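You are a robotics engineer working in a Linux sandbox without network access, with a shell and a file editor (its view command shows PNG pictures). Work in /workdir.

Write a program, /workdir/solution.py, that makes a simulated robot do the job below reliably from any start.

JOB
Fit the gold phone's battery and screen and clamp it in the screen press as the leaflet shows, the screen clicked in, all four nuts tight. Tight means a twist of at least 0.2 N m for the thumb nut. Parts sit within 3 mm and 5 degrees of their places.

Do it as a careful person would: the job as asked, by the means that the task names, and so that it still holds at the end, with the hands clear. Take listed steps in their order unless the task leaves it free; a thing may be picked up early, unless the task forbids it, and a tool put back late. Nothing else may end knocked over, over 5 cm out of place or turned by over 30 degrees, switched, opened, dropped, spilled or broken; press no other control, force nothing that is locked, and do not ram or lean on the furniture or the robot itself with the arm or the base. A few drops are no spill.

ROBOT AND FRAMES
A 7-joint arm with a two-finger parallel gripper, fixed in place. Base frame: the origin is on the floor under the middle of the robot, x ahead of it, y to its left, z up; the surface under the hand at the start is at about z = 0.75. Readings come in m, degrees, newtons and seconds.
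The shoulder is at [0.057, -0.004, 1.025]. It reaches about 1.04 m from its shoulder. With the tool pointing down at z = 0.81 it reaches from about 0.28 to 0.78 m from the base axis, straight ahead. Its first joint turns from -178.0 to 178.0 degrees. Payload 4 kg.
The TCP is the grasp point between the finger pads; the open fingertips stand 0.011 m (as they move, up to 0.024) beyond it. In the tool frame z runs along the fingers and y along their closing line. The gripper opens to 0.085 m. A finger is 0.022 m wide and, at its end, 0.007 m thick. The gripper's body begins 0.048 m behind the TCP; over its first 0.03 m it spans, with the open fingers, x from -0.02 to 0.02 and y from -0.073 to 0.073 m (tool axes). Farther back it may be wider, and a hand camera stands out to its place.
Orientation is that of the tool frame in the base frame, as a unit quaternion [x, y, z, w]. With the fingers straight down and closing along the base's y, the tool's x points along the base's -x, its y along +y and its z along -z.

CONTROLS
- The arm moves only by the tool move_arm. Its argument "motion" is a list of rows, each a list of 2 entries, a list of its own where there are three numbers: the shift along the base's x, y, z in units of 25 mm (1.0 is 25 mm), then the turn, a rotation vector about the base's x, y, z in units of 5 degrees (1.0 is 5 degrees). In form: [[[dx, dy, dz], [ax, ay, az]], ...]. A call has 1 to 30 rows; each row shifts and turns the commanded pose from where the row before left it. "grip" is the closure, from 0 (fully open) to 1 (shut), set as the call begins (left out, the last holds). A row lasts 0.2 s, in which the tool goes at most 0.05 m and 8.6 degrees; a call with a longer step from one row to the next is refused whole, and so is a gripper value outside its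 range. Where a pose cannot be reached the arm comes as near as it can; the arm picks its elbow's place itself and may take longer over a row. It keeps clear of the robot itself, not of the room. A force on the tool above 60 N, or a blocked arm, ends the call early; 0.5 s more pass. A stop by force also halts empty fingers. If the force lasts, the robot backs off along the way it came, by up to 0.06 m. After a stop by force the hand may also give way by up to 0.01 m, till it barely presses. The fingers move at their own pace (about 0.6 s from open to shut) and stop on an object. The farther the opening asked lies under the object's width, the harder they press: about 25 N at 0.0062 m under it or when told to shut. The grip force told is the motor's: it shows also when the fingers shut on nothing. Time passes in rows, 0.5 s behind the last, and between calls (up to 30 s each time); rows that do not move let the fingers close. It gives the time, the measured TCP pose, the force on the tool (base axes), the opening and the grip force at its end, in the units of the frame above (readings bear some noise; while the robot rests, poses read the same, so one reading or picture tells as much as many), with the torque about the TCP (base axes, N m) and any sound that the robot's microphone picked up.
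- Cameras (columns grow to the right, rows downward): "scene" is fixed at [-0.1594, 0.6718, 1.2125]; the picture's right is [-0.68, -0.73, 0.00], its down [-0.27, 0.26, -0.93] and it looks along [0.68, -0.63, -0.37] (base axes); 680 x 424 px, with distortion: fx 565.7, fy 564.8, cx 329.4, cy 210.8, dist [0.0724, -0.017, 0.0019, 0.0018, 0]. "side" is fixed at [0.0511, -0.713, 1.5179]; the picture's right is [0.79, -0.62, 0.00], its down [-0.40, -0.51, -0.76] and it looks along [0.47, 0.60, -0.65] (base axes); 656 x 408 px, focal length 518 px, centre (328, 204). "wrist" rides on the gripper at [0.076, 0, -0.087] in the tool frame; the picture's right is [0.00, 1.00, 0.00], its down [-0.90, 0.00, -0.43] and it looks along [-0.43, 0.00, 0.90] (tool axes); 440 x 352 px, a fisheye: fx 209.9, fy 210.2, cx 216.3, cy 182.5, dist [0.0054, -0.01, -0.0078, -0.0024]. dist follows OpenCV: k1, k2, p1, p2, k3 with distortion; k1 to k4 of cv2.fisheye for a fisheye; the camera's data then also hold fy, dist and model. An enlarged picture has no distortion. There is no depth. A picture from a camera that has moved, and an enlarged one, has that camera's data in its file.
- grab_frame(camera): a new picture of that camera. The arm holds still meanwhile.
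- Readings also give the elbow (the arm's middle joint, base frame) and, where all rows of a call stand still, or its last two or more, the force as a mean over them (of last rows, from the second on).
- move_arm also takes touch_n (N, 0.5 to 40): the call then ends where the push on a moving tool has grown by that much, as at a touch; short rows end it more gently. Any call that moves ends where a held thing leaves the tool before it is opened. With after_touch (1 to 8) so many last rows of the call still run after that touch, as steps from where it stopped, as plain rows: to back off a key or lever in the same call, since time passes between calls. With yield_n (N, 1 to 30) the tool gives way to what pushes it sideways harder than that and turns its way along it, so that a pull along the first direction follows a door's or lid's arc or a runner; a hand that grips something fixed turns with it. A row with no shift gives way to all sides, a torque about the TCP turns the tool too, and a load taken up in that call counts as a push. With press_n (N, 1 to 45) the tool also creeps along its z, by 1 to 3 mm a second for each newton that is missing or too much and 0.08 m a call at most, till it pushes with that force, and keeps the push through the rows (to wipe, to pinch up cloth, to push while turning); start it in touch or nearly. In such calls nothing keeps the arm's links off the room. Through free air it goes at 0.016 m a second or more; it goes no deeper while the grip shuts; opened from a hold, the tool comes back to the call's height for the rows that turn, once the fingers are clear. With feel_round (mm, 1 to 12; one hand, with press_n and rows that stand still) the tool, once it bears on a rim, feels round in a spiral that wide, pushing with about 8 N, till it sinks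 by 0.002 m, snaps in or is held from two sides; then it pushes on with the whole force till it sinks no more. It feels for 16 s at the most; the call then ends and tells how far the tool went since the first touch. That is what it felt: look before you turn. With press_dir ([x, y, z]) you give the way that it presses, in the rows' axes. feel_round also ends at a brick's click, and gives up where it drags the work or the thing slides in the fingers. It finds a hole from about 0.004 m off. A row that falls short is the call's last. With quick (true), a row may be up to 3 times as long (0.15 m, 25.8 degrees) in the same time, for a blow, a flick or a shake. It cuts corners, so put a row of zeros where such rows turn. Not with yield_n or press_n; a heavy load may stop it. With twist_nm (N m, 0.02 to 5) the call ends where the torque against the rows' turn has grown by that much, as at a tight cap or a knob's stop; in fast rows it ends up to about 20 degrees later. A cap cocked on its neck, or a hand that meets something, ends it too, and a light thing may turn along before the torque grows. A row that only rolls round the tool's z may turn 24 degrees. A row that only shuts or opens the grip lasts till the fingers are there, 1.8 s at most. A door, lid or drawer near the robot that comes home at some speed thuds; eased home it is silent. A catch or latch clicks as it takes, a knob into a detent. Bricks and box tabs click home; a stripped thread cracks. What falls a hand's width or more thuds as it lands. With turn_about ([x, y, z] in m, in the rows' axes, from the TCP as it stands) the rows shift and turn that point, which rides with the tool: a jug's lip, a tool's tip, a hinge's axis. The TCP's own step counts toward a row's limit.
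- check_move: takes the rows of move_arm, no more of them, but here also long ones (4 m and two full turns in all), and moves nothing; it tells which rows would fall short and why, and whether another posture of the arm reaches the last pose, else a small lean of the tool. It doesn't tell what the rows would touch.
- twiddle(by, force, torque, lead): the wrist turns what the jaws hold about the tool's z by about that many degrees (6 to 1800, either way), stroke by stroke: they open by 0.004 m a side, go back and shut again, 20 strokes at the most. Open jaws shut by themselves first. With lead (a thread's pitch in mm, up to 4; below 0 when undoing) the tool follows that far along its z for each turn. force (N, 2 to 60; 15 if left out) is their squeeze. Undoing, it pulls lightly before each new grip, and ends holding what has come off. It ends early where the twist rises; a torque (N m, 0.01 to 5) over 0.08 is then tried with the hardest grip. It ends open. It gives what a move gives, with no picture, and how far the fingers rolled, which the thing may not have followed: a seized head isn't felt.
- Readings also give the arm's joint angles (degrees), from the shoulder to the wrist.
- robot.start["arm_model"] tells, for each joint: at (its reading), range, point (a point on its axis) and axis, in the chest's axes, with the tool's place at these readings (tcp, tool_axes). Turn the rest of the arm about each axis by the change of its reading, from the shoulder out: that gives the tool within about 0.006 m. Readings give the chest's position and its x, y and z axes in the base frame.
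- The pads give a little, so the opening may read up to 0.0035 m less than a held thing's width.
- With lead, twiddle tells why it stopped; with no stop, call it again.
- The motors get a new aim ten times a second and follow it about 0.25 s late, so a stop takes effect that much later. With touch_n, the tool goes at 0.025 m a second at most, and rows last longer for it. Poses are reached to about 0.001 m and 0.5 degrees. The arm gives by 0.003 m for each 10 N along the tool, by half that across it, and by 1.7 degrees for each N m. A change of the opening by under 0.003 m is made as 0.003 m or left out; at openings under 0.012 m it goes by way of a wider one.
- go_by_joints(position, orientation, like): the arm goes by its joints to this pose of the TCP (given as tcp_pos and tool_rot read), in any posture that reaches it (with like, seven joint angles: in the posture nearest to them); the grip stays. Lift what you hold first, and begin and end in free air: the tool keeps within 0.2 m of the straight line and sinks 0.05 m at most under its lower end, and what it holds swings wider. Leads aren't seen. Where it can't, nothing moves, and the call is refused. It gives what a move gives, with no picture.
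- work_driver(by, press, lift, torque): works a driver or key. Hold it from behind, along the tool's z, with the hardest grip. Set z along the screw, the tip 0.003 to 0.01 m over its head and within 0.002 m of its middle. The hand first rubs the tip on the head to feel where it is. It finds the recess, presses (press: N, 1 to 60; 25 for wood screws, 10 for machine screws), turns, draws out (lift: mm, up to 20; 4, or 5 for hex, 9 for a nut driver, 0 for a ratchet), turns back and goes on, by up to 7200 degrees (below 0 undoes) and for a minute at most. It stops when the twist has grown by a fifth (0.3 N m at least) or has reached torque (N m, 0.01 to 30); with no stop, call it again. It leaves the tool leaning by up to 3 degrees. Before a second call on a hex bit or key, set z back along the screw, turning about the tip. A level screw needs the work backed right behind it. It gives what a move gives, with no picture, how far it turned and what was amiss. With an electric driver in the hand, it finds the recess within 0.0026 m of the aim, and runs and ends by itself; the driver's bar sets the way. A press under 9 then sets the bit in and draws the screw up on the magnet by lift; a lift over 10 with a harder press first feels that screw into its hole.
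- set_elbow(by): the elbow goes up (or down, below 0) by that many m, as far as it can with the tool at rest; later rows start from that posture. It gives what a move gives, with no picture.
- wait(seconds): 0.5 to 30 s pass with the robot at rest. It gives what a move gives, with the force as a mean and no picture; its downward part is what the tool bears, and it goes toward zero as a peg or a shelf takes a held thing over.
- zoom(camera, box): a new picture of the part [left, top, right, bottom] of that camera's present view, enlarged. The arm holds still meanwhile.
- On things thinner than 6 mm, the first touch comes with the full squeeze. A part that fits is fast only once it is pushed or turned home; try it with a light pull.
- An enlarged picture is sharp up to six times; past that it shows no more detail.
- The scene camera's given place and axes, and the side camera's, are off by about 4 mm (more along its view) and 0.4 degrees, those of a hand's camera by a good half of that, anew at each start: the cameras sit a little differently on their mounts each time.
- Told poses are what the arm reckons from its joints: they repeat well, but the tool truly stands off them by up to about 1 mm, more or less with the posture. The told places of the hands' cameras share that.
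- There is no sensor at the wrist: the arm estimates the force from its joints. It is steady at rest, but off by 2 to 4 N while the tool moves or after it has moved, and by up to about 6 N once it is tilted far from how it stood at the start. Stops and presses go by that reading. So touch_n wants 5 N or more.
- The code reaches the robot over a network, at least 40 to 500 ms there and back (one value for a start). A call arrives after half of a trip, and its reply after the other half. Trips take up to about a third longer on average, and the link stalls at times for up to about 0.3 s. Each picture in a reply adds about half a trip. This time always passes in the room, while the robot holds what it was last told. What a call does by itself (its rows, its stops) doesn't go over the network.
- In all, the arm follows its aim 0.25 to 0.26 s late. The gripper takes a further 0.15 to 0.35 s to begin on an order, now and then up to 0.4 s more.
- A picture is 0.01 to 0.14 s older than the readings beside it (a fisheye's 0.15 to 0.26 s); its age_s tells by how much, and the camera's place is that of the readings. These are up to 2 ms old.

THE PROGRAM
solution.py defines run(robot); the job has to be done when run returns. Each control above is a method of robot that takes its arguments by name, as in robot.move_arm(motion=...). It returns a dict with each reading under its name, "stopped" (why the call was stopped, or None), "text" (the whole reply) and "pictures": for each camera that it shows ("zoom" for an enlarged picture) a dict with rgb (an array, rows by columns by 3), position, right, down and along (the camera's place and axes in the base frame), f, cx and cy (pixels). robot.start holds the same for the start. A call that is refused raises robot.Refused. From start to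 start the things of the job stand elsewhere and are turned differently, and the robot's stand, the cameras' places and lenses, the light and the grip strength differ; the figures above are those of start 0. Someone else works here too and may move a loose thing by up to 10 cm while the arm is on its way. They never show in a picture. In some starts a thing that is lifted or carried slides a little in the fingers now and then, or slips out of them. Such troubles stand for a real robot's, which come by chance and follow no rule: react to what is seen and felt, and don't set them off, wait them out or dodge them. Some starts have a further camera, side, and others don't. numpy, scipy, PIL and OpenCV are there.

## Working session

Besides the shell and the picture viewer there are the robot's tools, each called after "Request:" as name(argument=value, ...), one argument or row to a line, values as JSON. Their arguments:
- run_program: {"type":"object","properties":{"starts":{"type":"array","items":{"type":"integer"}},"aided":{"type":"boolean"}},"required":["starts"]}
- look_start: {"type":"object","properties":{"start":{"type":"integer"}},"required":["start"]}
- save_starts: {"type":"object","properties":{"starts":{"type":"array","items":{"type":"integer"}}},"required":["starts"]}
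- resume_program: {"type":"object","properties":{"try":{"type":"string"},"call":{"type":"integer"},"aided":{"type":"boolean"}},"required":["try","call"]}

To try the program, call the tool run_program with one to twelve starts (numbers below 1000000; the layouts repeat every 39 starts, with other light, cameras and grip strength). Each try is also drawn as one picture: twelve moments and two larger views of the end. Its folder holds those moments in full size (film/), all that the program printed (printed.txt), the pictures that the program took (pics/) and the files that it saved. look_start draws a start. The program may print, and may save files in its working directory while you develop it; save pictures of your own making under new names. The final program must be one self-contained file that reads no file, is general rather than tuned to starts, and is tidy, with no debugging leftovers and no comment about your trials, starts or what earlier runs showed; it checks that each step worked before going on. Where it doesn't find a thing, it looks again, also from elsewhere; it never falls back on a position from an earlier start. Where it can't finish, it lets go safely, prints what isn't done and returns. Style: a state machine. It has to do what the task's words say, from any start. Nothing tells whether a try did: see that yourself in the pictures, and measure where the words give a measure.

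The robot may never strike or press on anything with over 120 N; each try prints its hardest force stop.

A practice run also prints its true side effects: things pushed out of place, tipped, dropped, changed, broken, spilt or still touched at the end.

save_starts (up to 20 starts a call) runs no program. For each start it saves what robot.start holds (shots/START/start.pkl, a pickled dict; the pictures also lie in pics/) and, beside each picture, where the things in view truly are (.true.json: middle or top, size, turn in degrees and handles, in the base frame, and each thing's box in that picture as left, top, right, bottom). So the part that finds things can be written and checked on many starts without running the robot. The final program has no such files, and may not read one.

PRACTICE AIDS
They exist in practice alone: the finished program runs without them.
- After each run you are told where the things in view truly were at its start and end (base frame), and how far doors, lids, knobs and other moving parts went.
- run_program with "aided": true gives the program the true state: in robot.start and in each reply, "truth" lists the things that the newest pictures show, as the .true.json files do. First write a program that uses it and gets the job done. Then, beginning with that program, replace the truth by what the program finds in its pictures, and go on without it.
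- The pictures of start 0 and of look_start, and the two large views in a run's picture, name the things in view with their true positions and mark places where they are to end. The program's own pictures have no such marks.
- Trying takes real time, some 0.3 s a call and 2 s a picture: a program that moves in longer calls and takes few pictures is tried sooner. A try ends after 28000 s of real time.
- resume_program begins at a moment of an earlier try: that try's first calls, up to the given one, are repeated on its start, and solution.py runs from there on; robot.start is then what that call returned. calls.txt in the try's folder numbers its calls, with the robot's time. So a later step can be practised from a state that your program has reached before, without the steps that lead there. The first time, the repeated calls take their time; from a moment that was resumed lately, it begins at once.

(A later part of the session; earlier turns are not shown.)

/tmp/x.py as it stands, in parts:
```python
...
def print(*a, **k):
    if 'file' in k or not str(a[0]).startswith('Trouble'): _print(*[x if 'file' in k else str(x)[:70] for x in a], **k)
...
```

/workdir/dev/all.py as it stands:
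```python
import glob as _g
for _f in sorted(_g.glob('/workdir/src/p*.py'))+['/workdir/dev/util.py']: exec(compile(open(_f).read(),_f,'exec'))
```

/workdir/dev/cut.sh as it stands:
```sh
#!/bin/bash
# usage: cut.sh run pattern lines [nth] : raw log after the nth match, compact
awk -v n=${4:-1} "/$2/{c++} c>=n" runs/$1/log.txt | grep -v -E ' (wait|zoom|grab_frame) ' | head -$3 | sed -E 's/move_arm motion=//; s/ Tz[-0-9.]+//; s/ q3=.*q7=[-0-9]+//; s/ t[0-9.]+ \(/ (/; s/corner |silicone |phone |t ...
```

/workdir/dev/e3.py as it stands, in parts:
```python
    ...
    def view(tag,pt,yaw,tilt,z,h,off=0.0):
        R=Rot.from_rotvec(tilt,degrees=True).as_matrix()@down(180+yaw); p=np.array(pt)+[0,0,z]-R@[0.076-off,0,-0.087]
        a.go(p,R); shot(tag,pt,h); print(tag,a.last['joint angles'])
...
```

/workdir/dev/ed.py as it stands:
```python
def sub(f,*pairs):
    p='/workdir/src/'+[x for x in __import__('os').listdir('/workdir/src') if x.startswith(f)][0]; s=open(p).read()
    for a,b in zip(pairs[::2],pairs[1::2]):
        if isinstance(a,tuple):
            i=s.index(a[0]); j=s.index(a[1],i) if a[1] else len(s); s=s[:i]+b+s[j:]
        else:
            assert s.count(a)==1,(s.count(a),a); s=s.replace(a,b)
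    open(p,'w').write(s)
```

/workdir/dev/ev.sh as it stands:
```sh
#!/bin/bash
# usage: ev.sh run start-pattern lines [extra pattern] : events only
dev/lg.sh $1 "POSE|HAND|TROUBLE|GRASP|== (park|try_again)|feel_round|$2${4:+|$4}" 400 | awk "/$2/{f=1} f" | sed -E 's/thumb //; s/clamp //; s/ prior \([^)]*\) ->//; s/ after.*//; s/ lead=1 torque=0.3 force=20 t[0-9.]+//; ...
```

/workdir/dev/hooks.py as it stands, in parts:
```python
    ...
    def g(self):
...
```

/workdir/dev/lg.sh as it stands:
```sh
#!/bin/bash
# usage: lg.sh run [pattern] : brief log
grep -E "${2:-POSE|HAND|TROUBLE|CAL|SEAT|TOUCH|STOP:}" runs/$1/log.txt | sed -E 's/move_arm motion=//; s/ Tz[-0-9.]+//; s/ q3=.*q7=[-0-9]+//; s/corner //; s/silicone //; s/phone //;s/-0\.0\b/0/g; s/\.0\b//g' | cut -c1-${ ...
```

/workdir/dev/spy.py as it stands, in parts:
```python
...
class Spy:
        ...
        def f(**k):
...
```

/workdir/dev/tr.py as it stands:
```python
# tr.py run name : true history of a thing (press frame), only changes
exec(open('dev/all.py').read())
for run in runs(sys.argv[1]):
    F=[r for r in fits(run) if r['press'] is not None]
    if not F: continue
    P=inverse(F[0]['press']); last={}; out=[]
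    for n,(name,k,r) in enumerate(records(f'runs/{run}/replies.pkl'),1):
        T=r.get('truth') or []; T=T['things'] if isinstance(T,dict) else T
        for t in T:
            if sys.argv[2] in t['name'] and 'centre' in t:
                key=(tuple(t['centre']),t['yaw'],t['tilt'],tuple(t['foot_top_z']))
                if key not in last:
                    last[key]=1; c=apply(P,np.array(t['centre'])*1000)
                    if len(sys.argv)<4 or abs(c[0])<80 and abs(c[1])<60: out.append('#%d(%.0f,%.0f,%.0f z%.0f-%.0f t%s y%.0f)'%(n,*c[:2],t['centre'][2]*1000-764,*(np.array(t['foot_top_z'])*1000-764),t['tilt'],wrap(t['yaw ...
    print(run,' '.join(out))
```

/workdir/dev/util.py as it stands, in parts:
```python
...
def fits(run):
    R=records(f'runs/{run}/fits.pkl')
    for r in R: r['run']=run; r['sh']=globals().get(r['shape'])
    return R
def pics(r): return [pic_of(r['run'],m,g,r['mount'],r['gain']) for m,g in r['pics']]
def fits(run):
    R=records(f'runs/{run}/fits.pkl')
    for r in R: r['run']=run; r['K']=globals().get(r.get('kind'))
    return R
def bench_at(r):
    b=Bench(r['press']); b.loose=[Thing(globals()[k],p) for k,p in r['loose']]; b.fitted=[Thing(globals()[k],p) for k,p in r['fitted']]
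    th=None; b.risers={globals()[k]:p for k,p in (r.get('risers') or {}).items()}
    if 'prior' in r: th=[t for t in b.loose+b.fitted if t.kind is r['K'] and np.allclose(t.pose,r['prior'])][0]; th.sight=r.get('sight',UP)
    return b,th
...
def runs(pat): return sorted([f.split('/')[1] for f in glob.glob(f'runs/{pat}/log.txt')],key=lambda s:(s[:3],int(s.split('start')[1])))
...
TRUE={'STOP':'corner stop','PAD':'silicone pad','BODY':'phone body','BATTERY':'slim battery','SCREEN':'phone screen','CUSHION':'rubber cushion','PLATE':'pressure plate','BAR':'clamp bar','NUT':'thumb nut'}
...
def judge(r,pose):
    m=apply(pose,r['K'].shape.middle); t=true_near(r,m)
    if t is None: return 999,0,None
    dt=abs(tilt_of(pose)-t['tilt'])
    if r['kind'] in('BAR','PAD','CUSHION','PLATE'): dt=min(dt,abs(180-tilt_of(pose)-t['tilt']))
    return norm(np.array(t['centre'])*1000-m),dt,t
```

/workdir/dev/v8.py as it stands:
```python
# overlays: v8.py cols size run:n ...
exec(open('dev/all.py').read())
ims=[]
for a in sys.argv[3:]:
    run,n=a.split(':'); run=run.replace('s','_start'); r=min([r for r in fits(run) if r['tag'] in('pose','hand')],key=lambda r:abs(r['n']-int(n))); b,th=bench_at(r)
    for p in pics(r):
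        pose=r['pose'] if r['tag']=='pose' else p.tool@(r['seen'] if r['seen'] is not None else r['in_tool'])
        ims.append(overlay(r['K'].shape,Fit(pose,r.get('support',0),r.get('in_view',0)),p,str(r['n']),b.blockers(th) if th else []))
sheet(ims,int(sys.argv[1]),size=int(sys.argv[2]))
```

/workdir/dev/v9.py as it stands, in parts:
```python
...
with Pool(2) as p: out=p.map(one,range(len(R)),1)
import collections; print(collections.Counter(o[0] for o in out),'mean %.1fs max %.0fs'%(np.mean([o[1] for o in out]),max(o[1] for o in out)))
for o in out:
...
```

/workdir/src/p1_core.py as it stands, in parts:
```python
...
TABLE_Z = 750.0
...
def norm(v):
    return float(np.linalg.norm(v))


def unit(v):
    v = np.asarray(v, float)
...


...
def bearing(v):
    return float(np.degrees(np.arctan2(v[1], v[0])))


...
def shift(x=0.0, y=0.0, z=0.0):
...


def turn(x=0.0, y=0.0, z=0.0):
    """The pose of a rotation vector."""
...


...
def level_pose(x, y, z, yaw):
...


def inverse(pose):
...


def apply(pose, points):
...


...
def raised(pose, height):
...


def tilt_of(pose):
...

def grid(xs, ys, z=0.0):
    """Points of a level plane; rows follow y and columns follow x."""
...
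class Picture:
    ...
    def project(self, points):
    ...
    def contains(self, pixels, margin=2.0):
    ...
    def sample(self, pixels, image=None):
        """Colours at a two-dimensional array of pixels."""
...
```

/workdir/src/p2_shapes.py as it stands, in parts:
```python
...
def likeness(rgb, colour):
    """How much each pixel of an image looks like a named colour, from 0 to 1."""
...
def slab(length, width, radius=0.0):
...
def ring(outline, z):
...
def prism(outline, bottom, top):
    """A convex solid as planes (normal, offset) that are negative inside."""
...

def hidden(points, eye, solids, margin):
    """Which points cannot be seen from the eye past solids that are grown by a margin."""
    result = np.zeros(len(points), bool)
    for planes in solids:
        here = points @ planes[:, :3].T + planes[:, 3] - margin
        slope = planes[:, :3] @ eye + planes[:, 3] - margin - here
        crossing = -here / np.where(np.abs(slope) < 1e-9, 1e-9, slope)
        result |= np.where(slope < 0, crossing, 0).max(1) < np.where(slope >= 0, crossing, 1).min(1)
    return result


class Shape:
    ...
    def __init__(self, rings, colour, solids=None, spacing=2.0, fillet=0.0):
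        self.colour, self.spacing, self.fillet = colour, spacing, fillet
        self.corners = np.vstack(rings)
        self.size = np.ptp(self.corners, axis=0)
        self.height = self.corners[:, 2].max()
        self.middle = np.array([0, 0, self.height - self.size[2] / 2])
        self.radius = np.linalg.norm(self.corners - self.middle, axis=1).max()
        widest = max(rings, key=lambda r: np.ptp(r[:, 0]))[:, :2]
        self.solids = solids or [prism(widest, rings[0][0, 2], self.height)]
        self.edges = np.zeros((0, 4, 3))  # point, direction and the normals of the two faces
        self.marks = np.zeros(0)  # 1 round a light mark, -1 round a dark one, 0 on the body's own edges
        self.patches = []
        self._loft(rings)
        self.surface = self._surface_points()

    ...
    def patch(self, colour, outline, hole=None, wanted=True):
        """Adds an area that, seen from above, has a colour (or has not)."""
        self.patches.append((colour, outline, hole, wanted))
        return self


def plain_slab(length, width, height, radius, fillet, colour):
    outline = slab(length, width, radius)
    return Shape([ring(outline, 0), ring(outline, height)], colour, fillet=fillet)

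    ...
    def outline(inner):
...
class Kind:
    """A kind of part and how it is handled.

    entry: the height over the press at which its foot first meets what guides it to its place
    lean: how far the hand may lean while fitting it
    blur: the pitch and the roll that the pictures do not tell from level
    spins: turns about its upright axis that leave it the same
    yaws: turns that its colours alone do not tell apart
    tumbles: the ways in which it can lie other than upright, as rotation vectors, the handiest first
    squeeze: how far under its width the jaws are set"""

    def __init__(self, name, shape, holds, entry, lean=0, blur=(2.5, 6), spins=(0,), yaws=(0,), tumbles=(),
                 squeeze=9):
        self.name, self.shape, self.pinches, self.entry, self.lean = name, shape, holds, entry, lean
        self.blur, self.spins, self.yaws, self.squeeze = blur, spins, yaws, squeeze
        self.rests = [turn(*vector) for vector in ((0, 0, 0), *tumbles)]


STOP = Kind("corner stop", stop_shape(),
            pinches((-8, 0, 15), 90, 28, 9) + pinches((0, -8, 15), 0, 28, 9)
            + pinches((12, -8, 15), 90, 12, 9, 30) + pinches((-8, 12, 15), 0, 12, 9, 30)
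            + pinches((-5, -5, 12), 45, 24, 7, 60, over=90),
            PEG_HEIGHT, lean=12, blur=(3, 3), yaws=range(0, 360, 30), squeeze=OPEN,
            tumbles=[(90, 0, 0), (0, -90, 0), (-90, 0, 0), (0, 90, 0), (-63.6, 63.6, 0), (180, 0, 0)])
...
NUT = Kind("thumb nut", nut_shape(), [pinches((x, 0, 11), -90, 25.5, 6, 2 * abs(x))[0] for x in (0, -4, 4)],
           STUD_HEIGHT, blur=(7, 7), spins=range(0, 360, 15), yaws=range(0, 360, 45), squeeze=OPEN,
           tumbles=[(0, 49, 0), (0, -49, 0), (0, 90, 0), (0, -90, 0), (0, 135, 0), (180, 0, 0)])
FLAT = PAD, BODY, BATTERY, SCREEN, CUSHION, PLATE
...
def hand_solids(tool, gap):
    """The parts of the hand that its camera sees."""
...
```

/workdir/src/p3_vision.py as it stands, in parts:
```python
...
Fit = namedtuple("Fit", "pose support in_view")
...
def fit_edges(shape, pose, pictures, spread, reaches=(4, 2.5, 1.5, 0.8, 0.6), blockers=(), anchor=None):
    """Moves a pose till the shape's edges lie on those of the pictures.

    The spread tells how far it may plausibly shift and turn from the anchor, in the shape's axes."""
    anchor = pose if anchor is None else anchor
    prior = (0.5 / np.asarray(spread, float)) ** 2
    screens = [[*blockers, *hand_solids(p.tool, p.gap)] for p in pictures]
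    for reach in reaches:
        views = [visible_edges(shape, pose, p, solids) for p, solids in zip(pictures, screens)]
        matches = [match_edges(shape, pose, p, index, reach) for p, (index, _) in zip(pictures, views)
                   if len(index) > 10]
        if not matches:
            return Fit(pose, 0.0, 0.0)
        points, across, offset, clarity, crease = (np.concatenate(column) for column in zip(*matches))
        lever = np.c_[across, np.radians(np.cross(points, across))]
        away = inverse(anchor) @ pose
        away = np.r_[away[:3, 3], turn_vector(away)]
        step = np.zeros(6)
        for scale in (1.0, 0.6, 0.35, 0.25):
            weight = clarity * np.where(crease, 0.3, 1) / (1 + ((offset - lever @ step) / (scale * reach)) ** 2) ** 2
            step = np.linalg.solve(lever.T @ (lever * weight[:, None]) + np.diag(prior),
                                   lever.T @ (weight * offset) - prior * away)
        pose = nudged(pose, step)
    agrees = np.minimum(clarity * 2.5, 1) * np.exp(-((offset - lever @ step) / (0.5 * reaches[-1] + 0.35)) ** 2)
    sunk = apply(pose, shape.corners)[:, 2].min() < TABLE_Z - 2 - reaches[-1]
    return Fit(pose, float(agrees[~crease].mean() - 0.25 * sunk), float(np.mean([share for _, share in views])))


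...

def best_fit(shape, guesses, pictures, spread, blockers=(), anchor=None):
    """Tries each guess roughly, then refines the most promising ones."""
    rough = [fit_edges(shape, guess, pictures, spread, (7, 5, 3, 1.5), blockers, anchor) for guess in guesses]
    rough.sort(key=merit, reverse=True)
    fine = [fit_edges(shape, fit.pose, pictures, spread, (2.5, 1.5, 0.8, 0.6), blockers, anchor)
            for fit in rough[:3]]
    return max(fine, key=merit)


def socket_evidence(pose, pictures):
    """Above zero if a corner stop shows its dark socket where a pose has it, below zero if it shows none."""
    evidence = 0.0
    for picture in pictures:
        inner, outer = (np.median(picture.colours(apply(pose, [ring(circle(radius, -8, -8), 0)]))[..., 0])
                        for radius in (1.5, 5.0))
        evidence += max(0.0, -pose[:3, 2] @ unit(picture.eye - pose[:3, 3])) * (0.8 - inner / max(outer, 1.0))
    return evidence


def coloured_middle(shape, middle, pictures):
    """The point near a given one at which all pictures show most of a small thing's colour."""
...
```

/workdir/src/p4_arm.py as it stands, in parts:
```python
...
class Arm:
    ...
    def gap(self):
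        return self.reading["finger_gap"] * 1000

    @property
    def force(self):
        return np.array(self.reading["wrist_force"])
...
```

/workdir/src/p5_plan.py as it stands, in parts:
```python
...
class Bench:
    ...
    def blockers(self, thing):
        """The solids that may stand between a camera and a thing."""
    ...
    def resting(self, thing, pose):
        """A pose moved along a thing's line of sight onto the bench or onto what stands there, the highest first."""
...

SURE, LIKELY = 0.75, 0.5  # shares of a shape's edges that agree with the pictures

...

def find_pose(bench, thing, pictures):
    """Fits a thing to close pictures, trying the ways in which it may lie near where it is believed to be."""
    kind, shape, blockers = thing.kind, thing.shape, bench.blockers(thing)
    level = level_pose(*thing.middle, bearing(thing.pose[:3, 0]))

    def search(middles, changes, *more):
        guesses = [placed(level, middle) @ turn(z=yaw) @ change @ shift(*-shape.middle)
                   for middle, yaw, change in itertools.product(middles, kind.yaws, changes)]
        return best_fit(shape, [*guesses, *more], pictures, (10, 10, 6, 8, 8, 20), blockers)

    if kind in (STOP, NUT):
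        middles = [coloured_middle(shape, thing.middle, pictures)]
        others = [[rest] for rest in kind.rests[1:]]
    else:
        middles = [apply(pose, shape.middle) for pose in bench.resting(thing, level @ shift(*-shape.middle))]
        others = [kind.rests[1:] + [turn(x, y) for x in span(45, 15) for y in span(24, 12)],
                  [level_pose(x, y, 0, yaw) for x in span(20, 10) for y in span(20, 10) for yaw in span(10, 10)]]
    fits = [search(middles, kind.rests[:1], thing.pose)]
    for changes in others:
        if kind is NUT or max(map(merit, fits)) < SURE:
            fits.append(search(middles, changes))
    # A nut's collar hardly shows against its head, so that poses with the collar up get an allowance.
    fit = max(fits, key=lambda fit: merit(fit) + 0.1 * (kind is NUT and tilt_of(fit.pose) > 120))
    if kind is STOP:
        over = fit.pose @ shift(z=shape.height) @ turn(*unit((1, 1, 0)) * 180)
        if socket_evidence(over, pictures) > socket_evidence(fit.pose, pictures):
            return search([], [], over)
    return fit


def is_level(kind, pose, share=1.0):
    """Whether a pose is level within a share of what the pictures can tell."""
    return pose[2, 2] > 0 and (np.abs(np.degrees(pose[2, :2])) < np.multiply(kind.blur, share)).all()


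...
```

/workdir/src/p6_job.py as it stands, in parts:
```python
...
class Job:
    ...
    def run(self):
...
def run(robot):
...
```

View /workdir/pics/a.png

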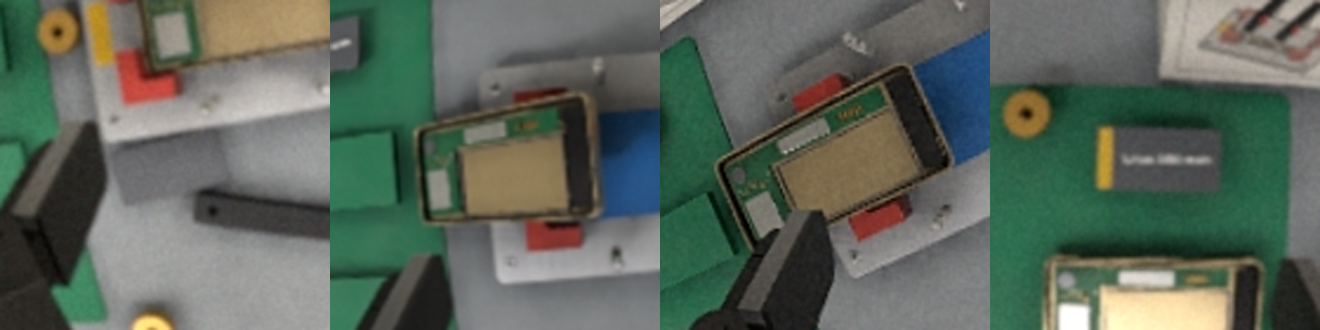

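```bash
cd /workdir && dev/ev.sh 019_start1 'POSE battery' 20 '== push' | tail -13; echo; dev/ev.sh 019_start10 'POSE battery' 24 '== push'; echo;  dev/ev.sh 019_start13 'POSE screen' 6 '== push'; dev/cut.sh 019_start13 '== pick fit screen' 8 | tail -4
```

```text
  POSE battery (209.1 149.7 -10.6|0.8 -0.7 0.1) 0.80 1.00
  GRASP (0 0 17.6|0 0 -90) w68/82 c28 F
!! TROUBLE in carry synthetic drop
  POSE battery (-7.3 6.8 5.1|-5 1.3 0.4) 0.78 1.00
  GRASP None
== push fit battery [6]
!! TROUBLE in push the battery cannot be reached where it lies
  POSE battery (11 -8.2 14.3|-3.8 13.5 87.1) 0.52 1.00
  GRASP (-2.3 0 24.7|0 6 180) w34/48 c85 
!! TROUBLE in pick the battery is not in the fingers
  POSE battery (12.2 2.8 4.9|-13.2 21.4 80.6) 0.54 1.00
  GRASP (-30.5 0 25.9|0 24 180) w34/48 c128 
!! TROUBLE in pick the battery is not in the fingers

  POSE battery (209.4 -93.2 -3|0.4 -0.4 0) 0.88 1.00
  GRASP (0 1.6 18.4|0 -6 -90) w68/82 c42 F
!! TROUBLE in pick a move was : the held thing left the tool
  POSE battery (208.7 -91.8 -3|0 -0.2 0) 0.82 1.00
  GRASP (0 1.6 18.4|0 -6 -90) w68/82 c44 F
!! TROUBLE in carry synthetic drop
  POSE battery (163.3 -56.2 -6.4|-13.8 -6.1 -2.3) 0.50 1.00
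  GRASP (0 -1.7 19|0 6 -90) w68/82 c46 F
!! TROUBLE in pick the battery is not in the fingers
  POSE battery (182.3 -56.9 -3.5|-14.1 1.5 1.2) 0.53 1.00
  GRASP (0 0 17.3|0 0 -90) w68/82 c39 F
!! TROUBLE in pick the battery is not in the fingers
  POSE battery (185.1 -57 -3.3|-15.1 1.8 1.2) 0.55 1.00
  GRASP (0 0 17.3|0 0 -90) w68/82 c39 F
== push fit battery [6]
  POSE battery (204.8 -57.5 -6.7|-24.8 1.1 1) 0.58 1.00
  GRASP (0 -1.6 18.4|0 6 -90) w68/82 c41 F
== push fit battery [6]
  POSE battery (221 -57.6 -6.9|-25.7 0.7 0.5) 0.57 1.00
  GRASP (0 -1.6 18.4|0 6 -90) w68/82 c45 F
== push fit battery [6]
  POSE battery (218.2 -56.1 -4.4|-14.9 1.4 0.9) 0.53 1.00
  GRASP (0 0 17.3|0 0 -90) w68/82 c33 F
!! TROUBLE in pick the battery is not in the fingers

  POSE screen (-194 165.9 -2.2|-0.1 0.1 -0.3) 0.98 1.00
  GRASP (0 0 18|0 0 0) w55/69 c61 
== park fit screen [7]
  HAND screen (0.1 0.1 0|0 0 0.1)
  GRASP (0 0 18|0 0 0) w55/69 c58 
  POSE screen (-195.5 166.1 -2.1|-0.3 0 -0.2) 0.97 1.00
#955 1 grip=0.39 (-195.1 165.3 14.8|0.2 0 -0.2) F[-0.9,-0.3,0.2] g54.8/9.2  
#956 4 (-194.9 165.5 55.1|0.1 0.1 -0.2) F[1,0.5,-1.2] g54.8/9.2  
== park fit screen [7]
  HAND screen (0.1 0.1 0|0 0 0.1)
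```

```bash
cd /workdir && grep -E 'SPOT' runs/019_start13/log.txt | tail -6 | cut -c1-120; dev/cut.sh 019_start3 '== insert fit clamp bar' 12 | grep -E 'SEAT|touch|press'; dev/ev.sh 019_start3 'POSE corner' 200 | grep -E 'POSE (stop|pressure plate) \(-?(59|60|0|1)\.?[0-9]? ' ; dev/cut.sh 019_start8 '== insert fit silicone' 24 | grep -E 'SEAT|touch|press'; dev/cut.sh 019_start14 '== insert fit phone' 8 | grep -E 'SEAT|touch|press';  dev/cut.sh 019_start13 '== insert fit silicone' 8 | grep -E 'SEAT|touch|press'; grep -h -B1 'TROUBLE.*left the tool' runs/01[2-9]*/log.txt | grep TROUBLE | grep -v take_off | sed -E 's/!! TROUBLE in //; s/a move was stopped in row //; s/: the held.*//' | sort | uniq -c | tr '\n' ';' | tr -s ' '
```

```text
  SPOT cushion 0.97@-196,80 0.15@-116,78 0.12@-276,80 0.15@-222,122 0.15@-168,122 0.16@-224,38
  SPOT screen 0.67@-194,166 0.03@46,2 0.03@-392,-12 0.14@-194,-20 0.03@-90,18
  SPOT clamp bar 0.76@-358,4 0.21@28,-70 0.10@-110,-36 0.29@-8,-26 0.08@-56,-70 0.13@-206,150
  SPOT thumb nut 0.50@272,-230 0.40@368,96 0.41@120,-10 0.80@314,-120 0.12@240,-100 0.17@-34,8
  SPOT battery 0.82@208,-96 0.07@242,-212 0.06@290,-198 0.04@304,-244 0.06@316,-156 0.12@240,-244
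  SPOT pressure plate 0.89@-198,-8 0.30@-218,-138 0.47@200,208 0.06@364,24 0.21@358,-56 0.24@96,-86
  SEAT (28 1.3 54.5|0 -2 -90)
#1459 21 touch_n=6 (28.5 1.1 66.4|0 -2.1 -90.1) F[1.1,-0.4,4.3] g18.1/25.7 STOP: 11: TOUCH 
#1460 5 press_n=18 feel_round=3 press_dir=[0,0,-1] (28 1.2 65.2|-0.4 -2.2 -91.1) F[3.3,-1.8,6.9] g18.1/25.7  ['the tool went since the first
  SEAT (0.2 0 19.9|0 0 0)
#271 19 touch_n=6 (-0.4 -0.4 42.4|0 -0.2 -0.2) F[-0.4,0.1,0.5] g58.1/27 STOP: 6: TOUCH 
  SEAT (0.2 0 19.9|0 0 0)
#279 19 touch_n=6 (0.1 -0.1 39.9|-0.2 0.2 0.1) F[-1.2,0.2,1.7] g58.1/26.5 STOP: 9: TOUCH 
  SEAT (0.3 0 19.9|0 0 -0.1)
  SEAT (-2.6 0 25.8|0 0 179.8)
#406 16 touch_n=6 (-2.4 0.4 39.8|0.1 -0.2 179.6) F[-0.5,-1.4,0.7] g58.1/26.8 STOP: 10: TOUCH 
  SEAT (-0.2 0 20.2|0 0 -0.1)
#703 19 touch_n=6 (-0.4 -0.4 42.7|0.1 -0.1 0) F[-0.5,0.8,-1.2] g58.1/42 STOP: 8: TOUCH 
 1 carry 15; 1 carry 8; 1 carry a move was stopped: stopped in row 2; 1 drag 3; 1 insert 1; 1 insert 3; 1 insert 4; 1 park 11; 1 park 4; 1 park a move was stopped: stopped in row 4; 13 pick 4; 3 pick a move was stopped: stopped in row 3; 2 recover a move was stopped: stopped in row 4; 1 try_again a move was stopped: stopped in row 3;
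```

```bash
cd /workdir && rm -f pics/a.png; L=$(python - <<'E'
exec(open('dev/all.py').read())
print(' '.join(f"{run.replace('_start','s')}:{r['n']}" for run in runs('019*') for r in fits(run) if r['tag']=='hand' and r['seen'] is None))
E
); echo $L; python dev/v8.py 5 260 $L
```

```text
019s2:1149 019s2:1154 019s3:556 019s3:561 019s3:1731 019s11:660 019s11:665 019s14:327 019s14:332
```

View /workdir/pics/a.png

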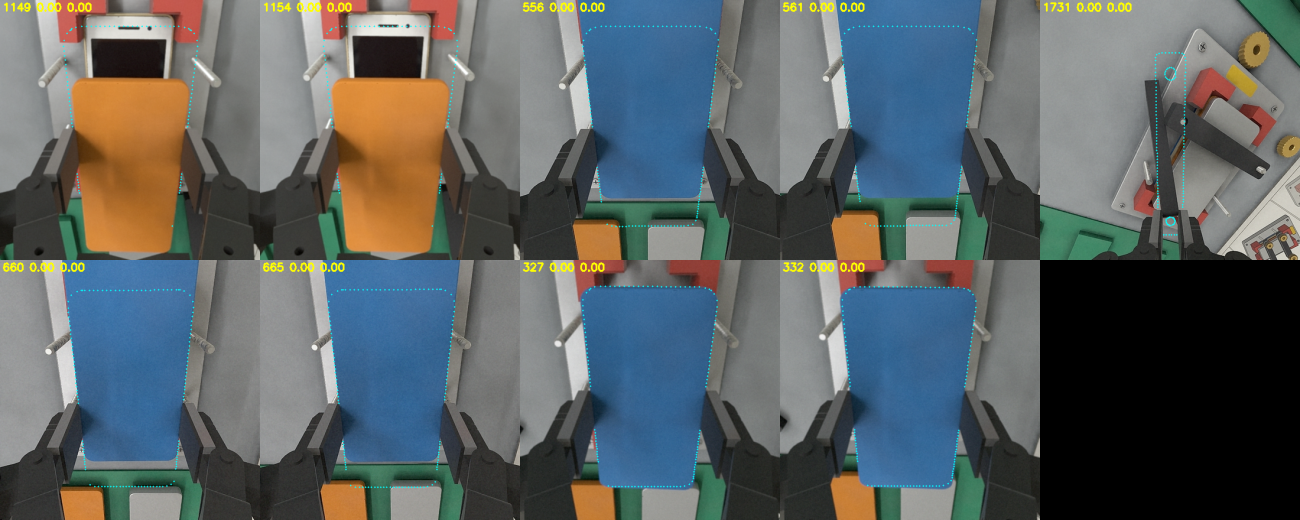

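```bash
cd /workdir && dev/ev.sh 019_start3 'POSE bar|POSE clamp' 36 'touch_n=6.*STOP' | tail -29 | cut -c1-100; python dev/tr.py '019_start3' 'corner stop' 1 2>/dev/null | tail -4 | cut -c1-200
```

```text
  GRASP (0 0 27.2|0 0 180) w18/32 c8 F
!! TROUBLE in carry synthetic drop
  POSE bar (32 -4.6 23.8|-14.9 1.2 97.8) 0.27 0.91
!! TROUBLE in inspect the bar is not seen where it was expected
  POSE bar (-363.2 94.1 -10.9|1.5 -2.2 -14.9) 0.92 1.00
  GRASP (0 0 27.2|0 0 180) w18/32 c7 F
  HAND bar (0.2 0 0.3|0 -2 0)
#1459 21 touch_n=6 (28.5 1.1 66.4|0 -2.1 -90.1) F[1.1,-0.4,4.3] g18.1/25.7 STOP:: TOUCH 
#1460 5 FR (28 1.2 65.2|-0.4 -2.2 -91.1) F[3.3,-1.8,6.9] g18.1/25.7  ['the tool went since the first
== try_again fit bar [11]
  HAND bar (0.3 0 0.2|0 -2.1 0.2)
#1471 21 touch_n=6 (27.9 1.8 70.5|0 -4.1 -90.1) F[0.4,2.1,2.3] g18.1/26 STOP:: TOUCH 
#1472 5 FR (27.5 0.8 65|0.5 -0.8 -90) F[1.4,1.2,2.2] g18.1/26.3 STOP:: it sank and bears again,or is
== try_again fit bar [11]
  HAND bar (0.4 0 0.8|0 -3.5 -0.1)
#1481 21 touch_n=6 (27.5 3.3 68.2|-0.1 -7.6 -90.2) F[1.7,0.1,3.1] g18.1/25.8 STOP:: TOUCH 
#1482 5 FR (28 2 61.8|-0.8 -4.9 -90.1) F[2.9,1.2,2.4] g18.1/25.9 STOP:: it sank and bears again,or i
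== try_again fit bar [11]
!! TROUBLE in try_again the bar does not go into its place
== park fit bar [11]
  HAND bar (-0.3 0 -4.7|0 -8.2 -0.1)
  GRASP (0 0 27.2|0 0 180) w18/32 c4 F
#1494 15 touch_n=6 (5.8 138.2 15.3|0.3 -16.2 -149.9) F[1.4,2.4,1.4] g18.1/25.4 STOP:: TOUCH 
  POSE bar (-0.3 135 -13.6|-0.7 0 30.1) 0.94 1.00
  GRASP (0 0 27.2|0 0 180) w18/32 c8 F
  HAND bar (0.3 0 0|0 0 0)
#1533 21 touch_n=6 (27.5 -0.1 69|-0.1 0.1 -89.9) F[0.1,1.5,2.4] g18.1/25.9 STOP:: TOUCH 
#1534 5 FR (28.9 0 62.6|-1.9 0.7 -89.7) F[1,2.1,3.6] g18.1/25.1 STOP:: it sank and bears again,or is
== try_again fit bar [11]
019_start3 #81(15,53,92 z80-104 t0 y-38) #82(7,25,14 z0-28 t90 y-19) #104(8,24,14 z0-28 t90 y-19) #105(7,24,54 z40-68 t90 y-19) #160(58,-27,42 z30-54 t0 y90) #161(58,-28,42 z30-54 t0 y90) #162(58,-27,
```

```bash
cd /workdir && python - <<'E'
exec(open('dev/ed.py').read())
sub('p3',('    sunk = apply(pose, shape.corners)','def best_fit'),'''    sides = across[~crease, :2] ** 2
    support = np.sqrt(np.prod((agrees[~crease] @ sides + 3 * agrees[~crease].mean()) / (sides.sum(0) + 3)))
    sunk = apply(pose, shape.corners)[:, 2].min() < TABLE_Z - 2 - reaches[-1]
    return Fit(pose, float(support - 0.25 * sunk), float(np.mean([share for _, share in views])))


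def colour_match(shape, pose, pictures, screens):
    """How well the worst of a shape's patches shows its colour, as far as it is in view."""
    worst = 1.0
    for colour, points in shape.swatches:
        points, values = apply(pose, points), []
        for picture, solids in zip(pictures, screens):
            pixels = picture.project(points[None])
            clear = picture.contains(pixels[0]) & ~hidden(points, picture.eye, solids, 1.0)
            values.extend(likeness(picture.sample(pixels), colour)[0, clear])
        worst = min(worst, (sum(values) + 1) / (len(values) + 1))
    return worst


def merit(fit):
    return fit.support * min(1.0, 2 * fit.in_view)


''')
sub('p2','''        self.patches.append((colour, outline, hole, wanted))
''','''        self.patches.append((colour, outline, hole, wanted))
        if wanted:
            points = grid(*np.linspace(outline.min(0), outline.max(0), 7).T, self.height).reshape(-1, 3)
            within = [(points @ solid[:, :3].T + solid[:, 3]).max(1) < 0.01
                      for solid in (prism(area, -99, 99) for area in (outline, outline * 0 + 99 if hole is None else hole))]
            self.swatches.append((colour, points[within[0] & (hole is None or ~within[1])]))
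''','self.patches = []','self.patches, self.swatches = [], []')
E
cat > /tmp/t.py <<'E'
exec(open('dev/all.py').read())
from multiprocessing import Pool
cv2.setNumThreads(1)
R=[r for run in runs('019*')+runs('016*') for r in fits(run) if r['tag']=='pose' and r['support']>.4]
def one(i):
    r=R[i]; b,th=bench_at(r); P=pics(r); bl=b.blockers(th); f=fit_edges(th.shape,r['pose'],P,[.01]*6,(0.6,),bl); d,dt,t=judge(r,r['pose'])
    return r['kind'],d<4.5,r['support'],f.support,colour_match(th.shape,r['pose'],P,[[*bl,*hand_solids(p.tool,p.gap)] for p in P]),dt
with Pool(2) as p: out=p.map(one,range(len(R)),8)
for k in TRUE:
    G=np.array([o[2:] for o in out if o[0]==k and o[1]]); B=sorted([o[2:5] for o in out if o[0]==k and not o[1]],key=lambda o:-o[1])
    print(k,len(G),'min/5%/med',*np.percentile(G[:,:3],(0,5,50),axis=0).T,'dt',np.percentile(G[:,3],(50,90,100)).round(1),'BAD',len(B),' '.join('%.2f/%.2f/%.2f'%b for b in B[:5]).replace('0.','.'))
E
time python /tmp/t.py
```

```text
STOP 225 min/5%/med [0.58 0.79 0.94] [0.58 0.79 0.94] [0.4  0.65 0.8 ] dt [0.2 0.7 9.5] BAD 6 .56/.56/.67 .45/.50/.29 .45/.47/.04 .53/.38/.93 .51/.25/1.00
PAD 48 min/5%/med [0.78 0.81 0.92] [0.79 0.83 0.9 ] [0.94 0.94 0.96] dt [0.6 1.8 3.2] BAD 5 .49/.23/.71 .51/.22/.72 .54/.22/.71 .46/.18/.71 .40/.13/.57
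BODY 38 min/5%/med [0.8  0.82 0.88] [0.79 0.8  0.87] [0.45 0.57 0.77] dt [0.7 1.  1.4] BAD 1 .44/.31/.04
BATTERY 43 min/5%/med [0.73 0.76 0.86] [0.74 0.75 0.86] [0.88 0.93 1.  ] dt [1.  5.3 7. ] BAD 16 .78/.76/.01 .54/.55/.01 .60/.54/.01 .55/.52/.01 .57/.51/.01
SCREEN 47 min/5%/med [0.76 0.84 0.94] [0.79 0.82 0.93] [0.72 0.8  0.89] dt [0.3 0.4 0.8] BAD 2 .43/.38/.43 .47/.26/.01
CUSHION 25 min/5%/med [0.8  0.83 0.93] [0.79 0.81 0.91] [0.92 0.93 0.95] dt [0.7 1.7 3.4] BAD 2 .44/.20/.71 .56/.17/.69
PLATE 27 min/5%/med [0.73 0.75 0.8 ] [0.69 0.71 0.8 ] [0.95 0.95 0.98] dt [ 0.7  4.1 10.7] BAD 1 .44/.15/.72
BAR 83 min/5%/med [0.5  0.85 0.94] [0.45 0.81 0.93] [0.96 1.   1.  ] dt [ 0.6  2.4 88.7] BAD 3 .70/.56/1.00 .60/.48/.86 .72/.47/.87
NUT 104 min/5%/med [0.68 0.7  0.78] [0.67 0.69 0.78] [0.78 0.94 1.  ] dt [  3.1   4.9 109.6] BAD 6 .47/.46/1.00 .46/.46/.98 .45/.44/.98 .44/.43/.99 .42/.36/.22
real	0m16.208s
user	0m28.306s
sys	0m2.427s
```

```bash
cd /workdir && python - <<'E'
exec(open('dev/ed.py').read())
sub('p3','''    sunk = apply(pose, shape.corners)''','''    support *= min(1.0, 0.4 + 2 * colour_match(shape, pose, pictures, screens))
    sunk = apply(pose, shape.corners)''')
sub('p2',('            within = [(points @ solid','        return self\n\n\ndef plain'),'''            self.swatches.append((colour, points[within(outline, points) & ~within(hole, points)]))
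''','def hidden(points','''def within(outline, points):
    if outline is None:
        return np.zeros(len(points), bool)
    sides = prism(outline, 0, 0)[:-2]
    return (points @ sides[:, :3].T + sides[:, 3]).max(1) < 0.01


def hidden(points''')
sub('p5','''            return search([], [], over)
    return fit
''','''            return search([], [], over)
    if kind in FLAT and tilt_of(fit.pose) < 15:
        level = level_pose(*apply(fit.pose, shape.middle) - shape.middle, bearing(fit.pose[:3, 0]))
        flat = best_fit(shape, [raised(level, z) for z in (-3, 0, 3)], pictures, (3, 3, 3, 0.01, 0.01, 3), blockers)
        return flat if merit(flat) > merit(fit) - 0.05 else fit
    return fit
''')
E
time python dev/v9.py '019*' all bad | cut -c1-120;  time python dev/v9.py '019*' PLATE,BATTERY | cut -c1-120
```

```text
Still running in the background as job /tmp/bash_jobs.1000/c99be8c67fdd (pid 6005).
```

```bash
cat /tmp/bash_jobs.1000/c99be8c67fdd/stdout
```

```text
Counter({'absent': 78, 'ok': 15, 'WRONG': 9, 'MISS': 9}) mean 10.5s max 45s
019s3:1576 BAR WRONG 0.57/0.7 (was 0.70) d16 dt20 prior40 true t44 [-28.  69.   8.]
019s3:1746 BAR MISS 0.48/1.0 (was 0.72) d9 dt0 prior14 true t90 [-18. 128.  -5.]
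019s3:1772 BAR MISS 0.46/1.0 (was 0.50) d4 dt89 prior22 true t90 [-15. 120.  -5.]
019s4:251 STOP WRONG 0.51/0.4 (was 0.47) d12 dt20 prior53 true t90 [111. 146.  -6.]
019s4:807 BODY MISS 0.18/1.0 (was 0.24) d19 dt8 prior19 true t28 [86. -4. 21.]
019s4:921 BODY MISS 0.18/1.0 (was 0.26) d26 dt28 prior19 true t28 [86. -4. 21.]
019s4:1032 BODY MISS 0.12/1.0 (was 0.19) d30 dt28 prior19 true t28 [86. -4. 21.]
019s10:176 STOP WRONG 0.50/1.0 (was 0.58) d2 dt92 prior7 true t180 [161. -65.   1.]
019s10:1028 BATTERY WRONG 0.50/1.0 (was 0.58) d15 dt0 prior33 true t0 [210. -89.  -1.]
019s10:1078 BATTERY MISS 0.48/1.0 (was 0.57) d15 dt16 prior35 true t0 [210. -89.  -1.]
019s10:1099 BATTERY WRONG 0.52/1.0 (was 0.60) d15 dt0 prior33 true t0 [210. -89.  -1.]
019s11:880 BODY MISS 0.25/1.0 (was 0.25) d5 dt0 prior31 true t0 [70.  0. 28.]
019s11:992 BODY MISS 0.26/1.0 (was 0.25) d12 dt0 prior25 true t0 [70.  0. 28.]
019s11:1064 BODY MISS 0.26/1.0 (was 0.27) d11 dt52 prior15 true t0 [70.  0. 28.]
019s13:277 STOP WRONG 0.53/0.5 (was 0.53) d18 dt23 prior63 true t90 [-23.  22.  14.]
019s13:459 STOP WRONG 0.61/0.3 (was 0.45) d16 dt3 prior61 true t85 [308. 190.   2.]
019s13:496 STOP WRONG 0.80/1.0 (was 0.82) d1 dt9 prior1 true t85 [308. 190.   2.]
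019s14:990 NUT WRONG 0.73/1.0 (was 0.73) d1 dt9 prior7 true t0 [333. 202.  -7.]
Counter({'ok': 44, 'absent': 16, 'WRONG': 2, 'MISS': 1}) mean 3.4s max 21s
019s10:1028 BATTERY WRONG 0.50/1.0 (was 0.58) d15 dt0 prior33 true t0 [210. -89.  -1.]
019s10:1078 BATTERY MISS 0.48/1.0 (was 0.57) d15 dt16 prior35 true t0 [210. -89.  -1.]
019s10:1099 BATTERY WRONG 0.52/1.0 (was 0.60) d15 dt0 prior33 true t0 [210. -89.  -1.]
```

```bash
cd /workdir && rm -f pics/a.png && python dev/v8.py 5 260 019s11:880 019s4:807 019s3:1746 019s10:1028 019s10:176
```

```text
(no output)
```

View /workdir/pics/a.png

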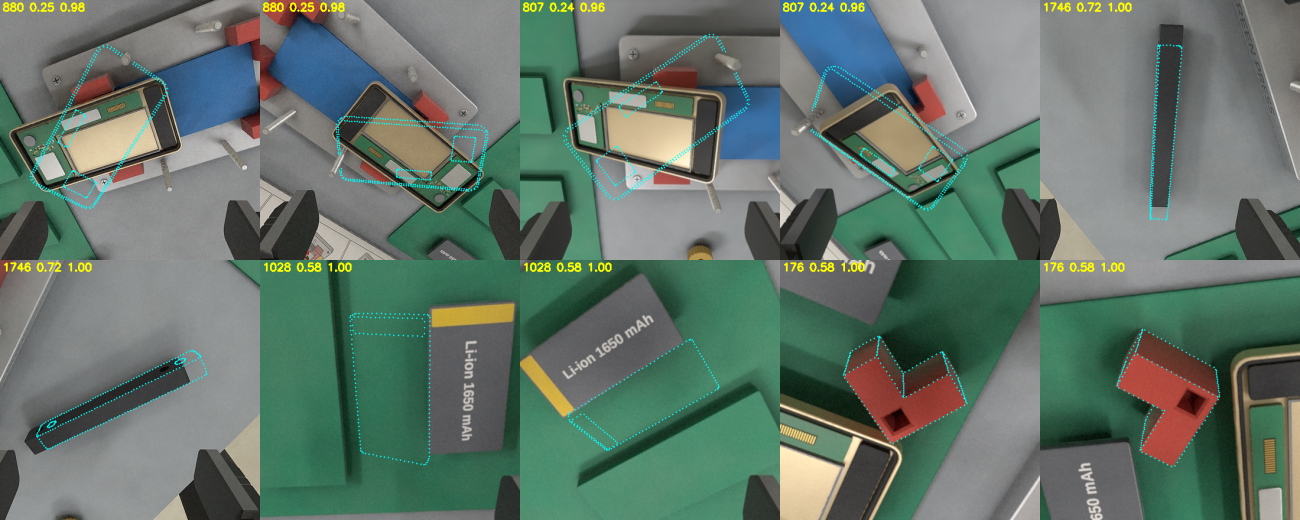

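```bash
cd /workdir && python - <<'E'
exec(open('dev/ed.py').read())
sub('p3','def socket_evidence','''def likely_poses(shape, middle, pictures):
    """Rough poses of a slab near a point, in which the pictures show its colours and its outline."""
    inner, outer = (np.linspace(corners, np.roll(corners, 1, 0), 8)[1:-1].reshape(-1, 3)
                    for corners in (ring(slab(*shape.size[:2] + grown), shape.middle[2]) for grown in (-7, 7)))
    layers = [[cv2.blur(image, (7, 7)) for image in (p.rgb, *(likeness(p.rgb, colour) for colour, _ in shape.swatches))]
              for p in pictures]

    def rotations(states):
        return Rotation.from_euler("xyz", states[:, 3:], degrees=True).as_matrix()

    def rate(states):
        turns, score = rotations(states).transpose(0, 2, 1), 1.0
        for picture, (rgb, *likenesses) in zip(pictures, layers):
            pixels = [picture.project((points - shape.middle) @ turns + states[:, None, :3])
                      for points in (inner, outer, *(points[::2] for _, points in shape.swatches))]
            step = np.linalg.norm(picture.sample(pixels[0], rgb) - picture.sample(pixels[1], rgb), axis=-1)
            for where, value in zip(pixels[1:], [step / (step + 25), *map(picture.sample, pixels[2:], likenesses)]):
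                score = score * np.where(picture.contains(where), value, 0.4).mean(1)
        return score

    random = np.random.default_rng(0)
    states = np.r_[middle, 0, 0, 0] + random.normal(size=(6000, 6)) * (22, 22, 14, 12, 12, 360)
    for count, scale in ((300, 8), (200, 6), (120, 5), (70, 4), (40, 3), (24, 3), (14, 2), (14, 1.5)):
        parents = states[np.argsort(-rate(states))[:count]]
        children = parents + random.normal(size=(24, count, 6)) * np.linspace(0, scale, 24)[:, None, None]
        states = children[rate(children.reshape(-1, 6)).reshape(24, count).argmax(0), np.arange(count)]
    return [level_pose(x, y, z, yaw) @ turn(y=pitch) @ turn(x=roll) @ shift(*-shape.middle)
            for x, y, z, roll, pitch, yaw in states]


def socket_evidence''')
sub('p5',('def find_pose','def is_level'),'''def find_pose(bench, thing, pictures):
    """Fits a thing to close pictures, trying the ways in which it may lie near where it is believed to be."""
    kind, shape, blockers = thing.kind, thing.shape, bench.blockers(thing)

    def lying(middle, yaws, rests):
        return [level_pose(*middle, yaw) @ rest @ shift(*-shape.middle) for yaw in yaws for rest in rests]

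    def search(guesses, spread=(10, 10, 6, 8, 8, 20)):
        return best_fit(shape, guesses, pictures, spread, blockers)

    if kind in (STOP, NUT):
        middle, yaws = coloured_middle(shape, thing.middle, pictures), np.arange(0, 360, 30 if kind is STOP else 45)
        fits = [search([thing.pose])]
        for rest in kind.rests:
            if kind is NUT or max(map(merit, fits)) < SURE:
                fits.append(search(lying(middle, yaws, [rest])))
        # A nut's collar hardly shows against its head, so that poses with the collar up get an allowance.
        fit = max(fits, key=lambda fit: merit(fit) + 0.1 * (kind is NUT and tilt_of(fit.pose) > 120))
        over = fit.pose @ shift(z=shape.height) @ turn(*unit((1, 1, 0)) * 180)
        if kind is STOP and socket_evidence(over, pictures) > socket_evidence(fit.pose, pictures):
            return search([over])
        return fit
    fit = search([thing.pose, *bench.resting(thing, thing.pose)])
    if merit(fit) < SURE:
        fit = search([fit.pose, *likely_poses(shape, thing.middle, pictures)])
    middle, yaws = apply(fit.pose, shape.middle), [bearing(fit.pose[:3, 0])]
    fit = search([fit.pose, *lying(middle, yaws, kind.rests)])
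    flat = search([raised(*lying(middle, yaws, kind.rests[:1]), z) for z in (-3, 0, 3)], (3, 3, 3, 0.01, 0.01, 3))
    return flat if kind in FLAT and merit(flat) > merit(fit) - 0.05 else fit


''','SURE, LIKELY = 0.75, 0.5 ','SURE, LIKELY = 0.75, 0.54 ')
sub('p2','''    yaws: turns that its colours alone do not tell apart
''','','''spins=(0,), yaws=(0,), tumbles=(),
                 squeeze=9):''','''spins=(0,), tumbles=(), squeeze=9):''','self.blur, self.spins, self.yaws, self.squeeze = blur, spins, yaws, squeeze','self.blur, self.spins, self.squeeze = blur, spins, squeeze',
' yaws=range(0, 360, 30),','',' yaws=range(0, 360, 45),','')
E
cat > dev/v10.py <<'E'
# find_pose with spoiled priors
exec(open('dev/all.py').read())
from multiprocessing import Pool
cv2.setNumThreads(1)
R=[r for run in runs(sys.argv[1]) for r in fits(run) if r['tag']=='pose' and r['kind'] not in('STOP','NUT') and judge(r,r['prior'])[0]<45]
hard=[r for r in R if r['support']<.7 or tilt_of(r['pose'])>8 or judge(r,r['prior'])[0]>12]; rest=[r for r in R if not any(r is h for h in hard)][::int(sys.argv[2])]
R=hard+rest
def one(i):
    r=R[i]; b,th=bench_at(r); g=np.random.default_rng(i)
    if i>=len(hard): th.pose=shift(*g.normal(0,15,2))@th.pose@turn(z=g.uniform(0,360))
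    t0=time.time(); f=find_pose(b,th,pics(r)); d,dt,t=judge(r,f.pose); ok=f.support>=LIKELY and f.in_view>=.3
    return 'ok' if ok and d<4.5 and dt<7 else 'WRONG' if ok else 'MISS',time.time()-t0,f"{r['run'].replace('_start','s')}:{r['n']} {r['kind']} {i>=len(hard)} {f.support:.2f}/{f.in_view:.1f} (was {r['support']:.2f}) d{d:.0f} dt{dt:.0f} prior{judge(r,th.pose)[0]:.0f} t{t['tilt']} {apply(inverse(r['press']),np.array(t['centre'])*1000).round()}"
with Pool(2) as p: out=p.map(one,range(len(R)),1)
import collections; print(len(hard),collections.Counter(o[0] for o in out),'mean %.1fs'%np.mean([o[1] for o in out]))
for o in out:
    if o[0]!='ok': print(o[0],o[2])
E
export OMP_NUM_THREADS=1; time python dev/v10.py '019*' 3
```

```text
37 Counter({'ok': 96}) mean 1.6s
real	1m17.213s
user	2m28.188s
sys	0m4.335s
```

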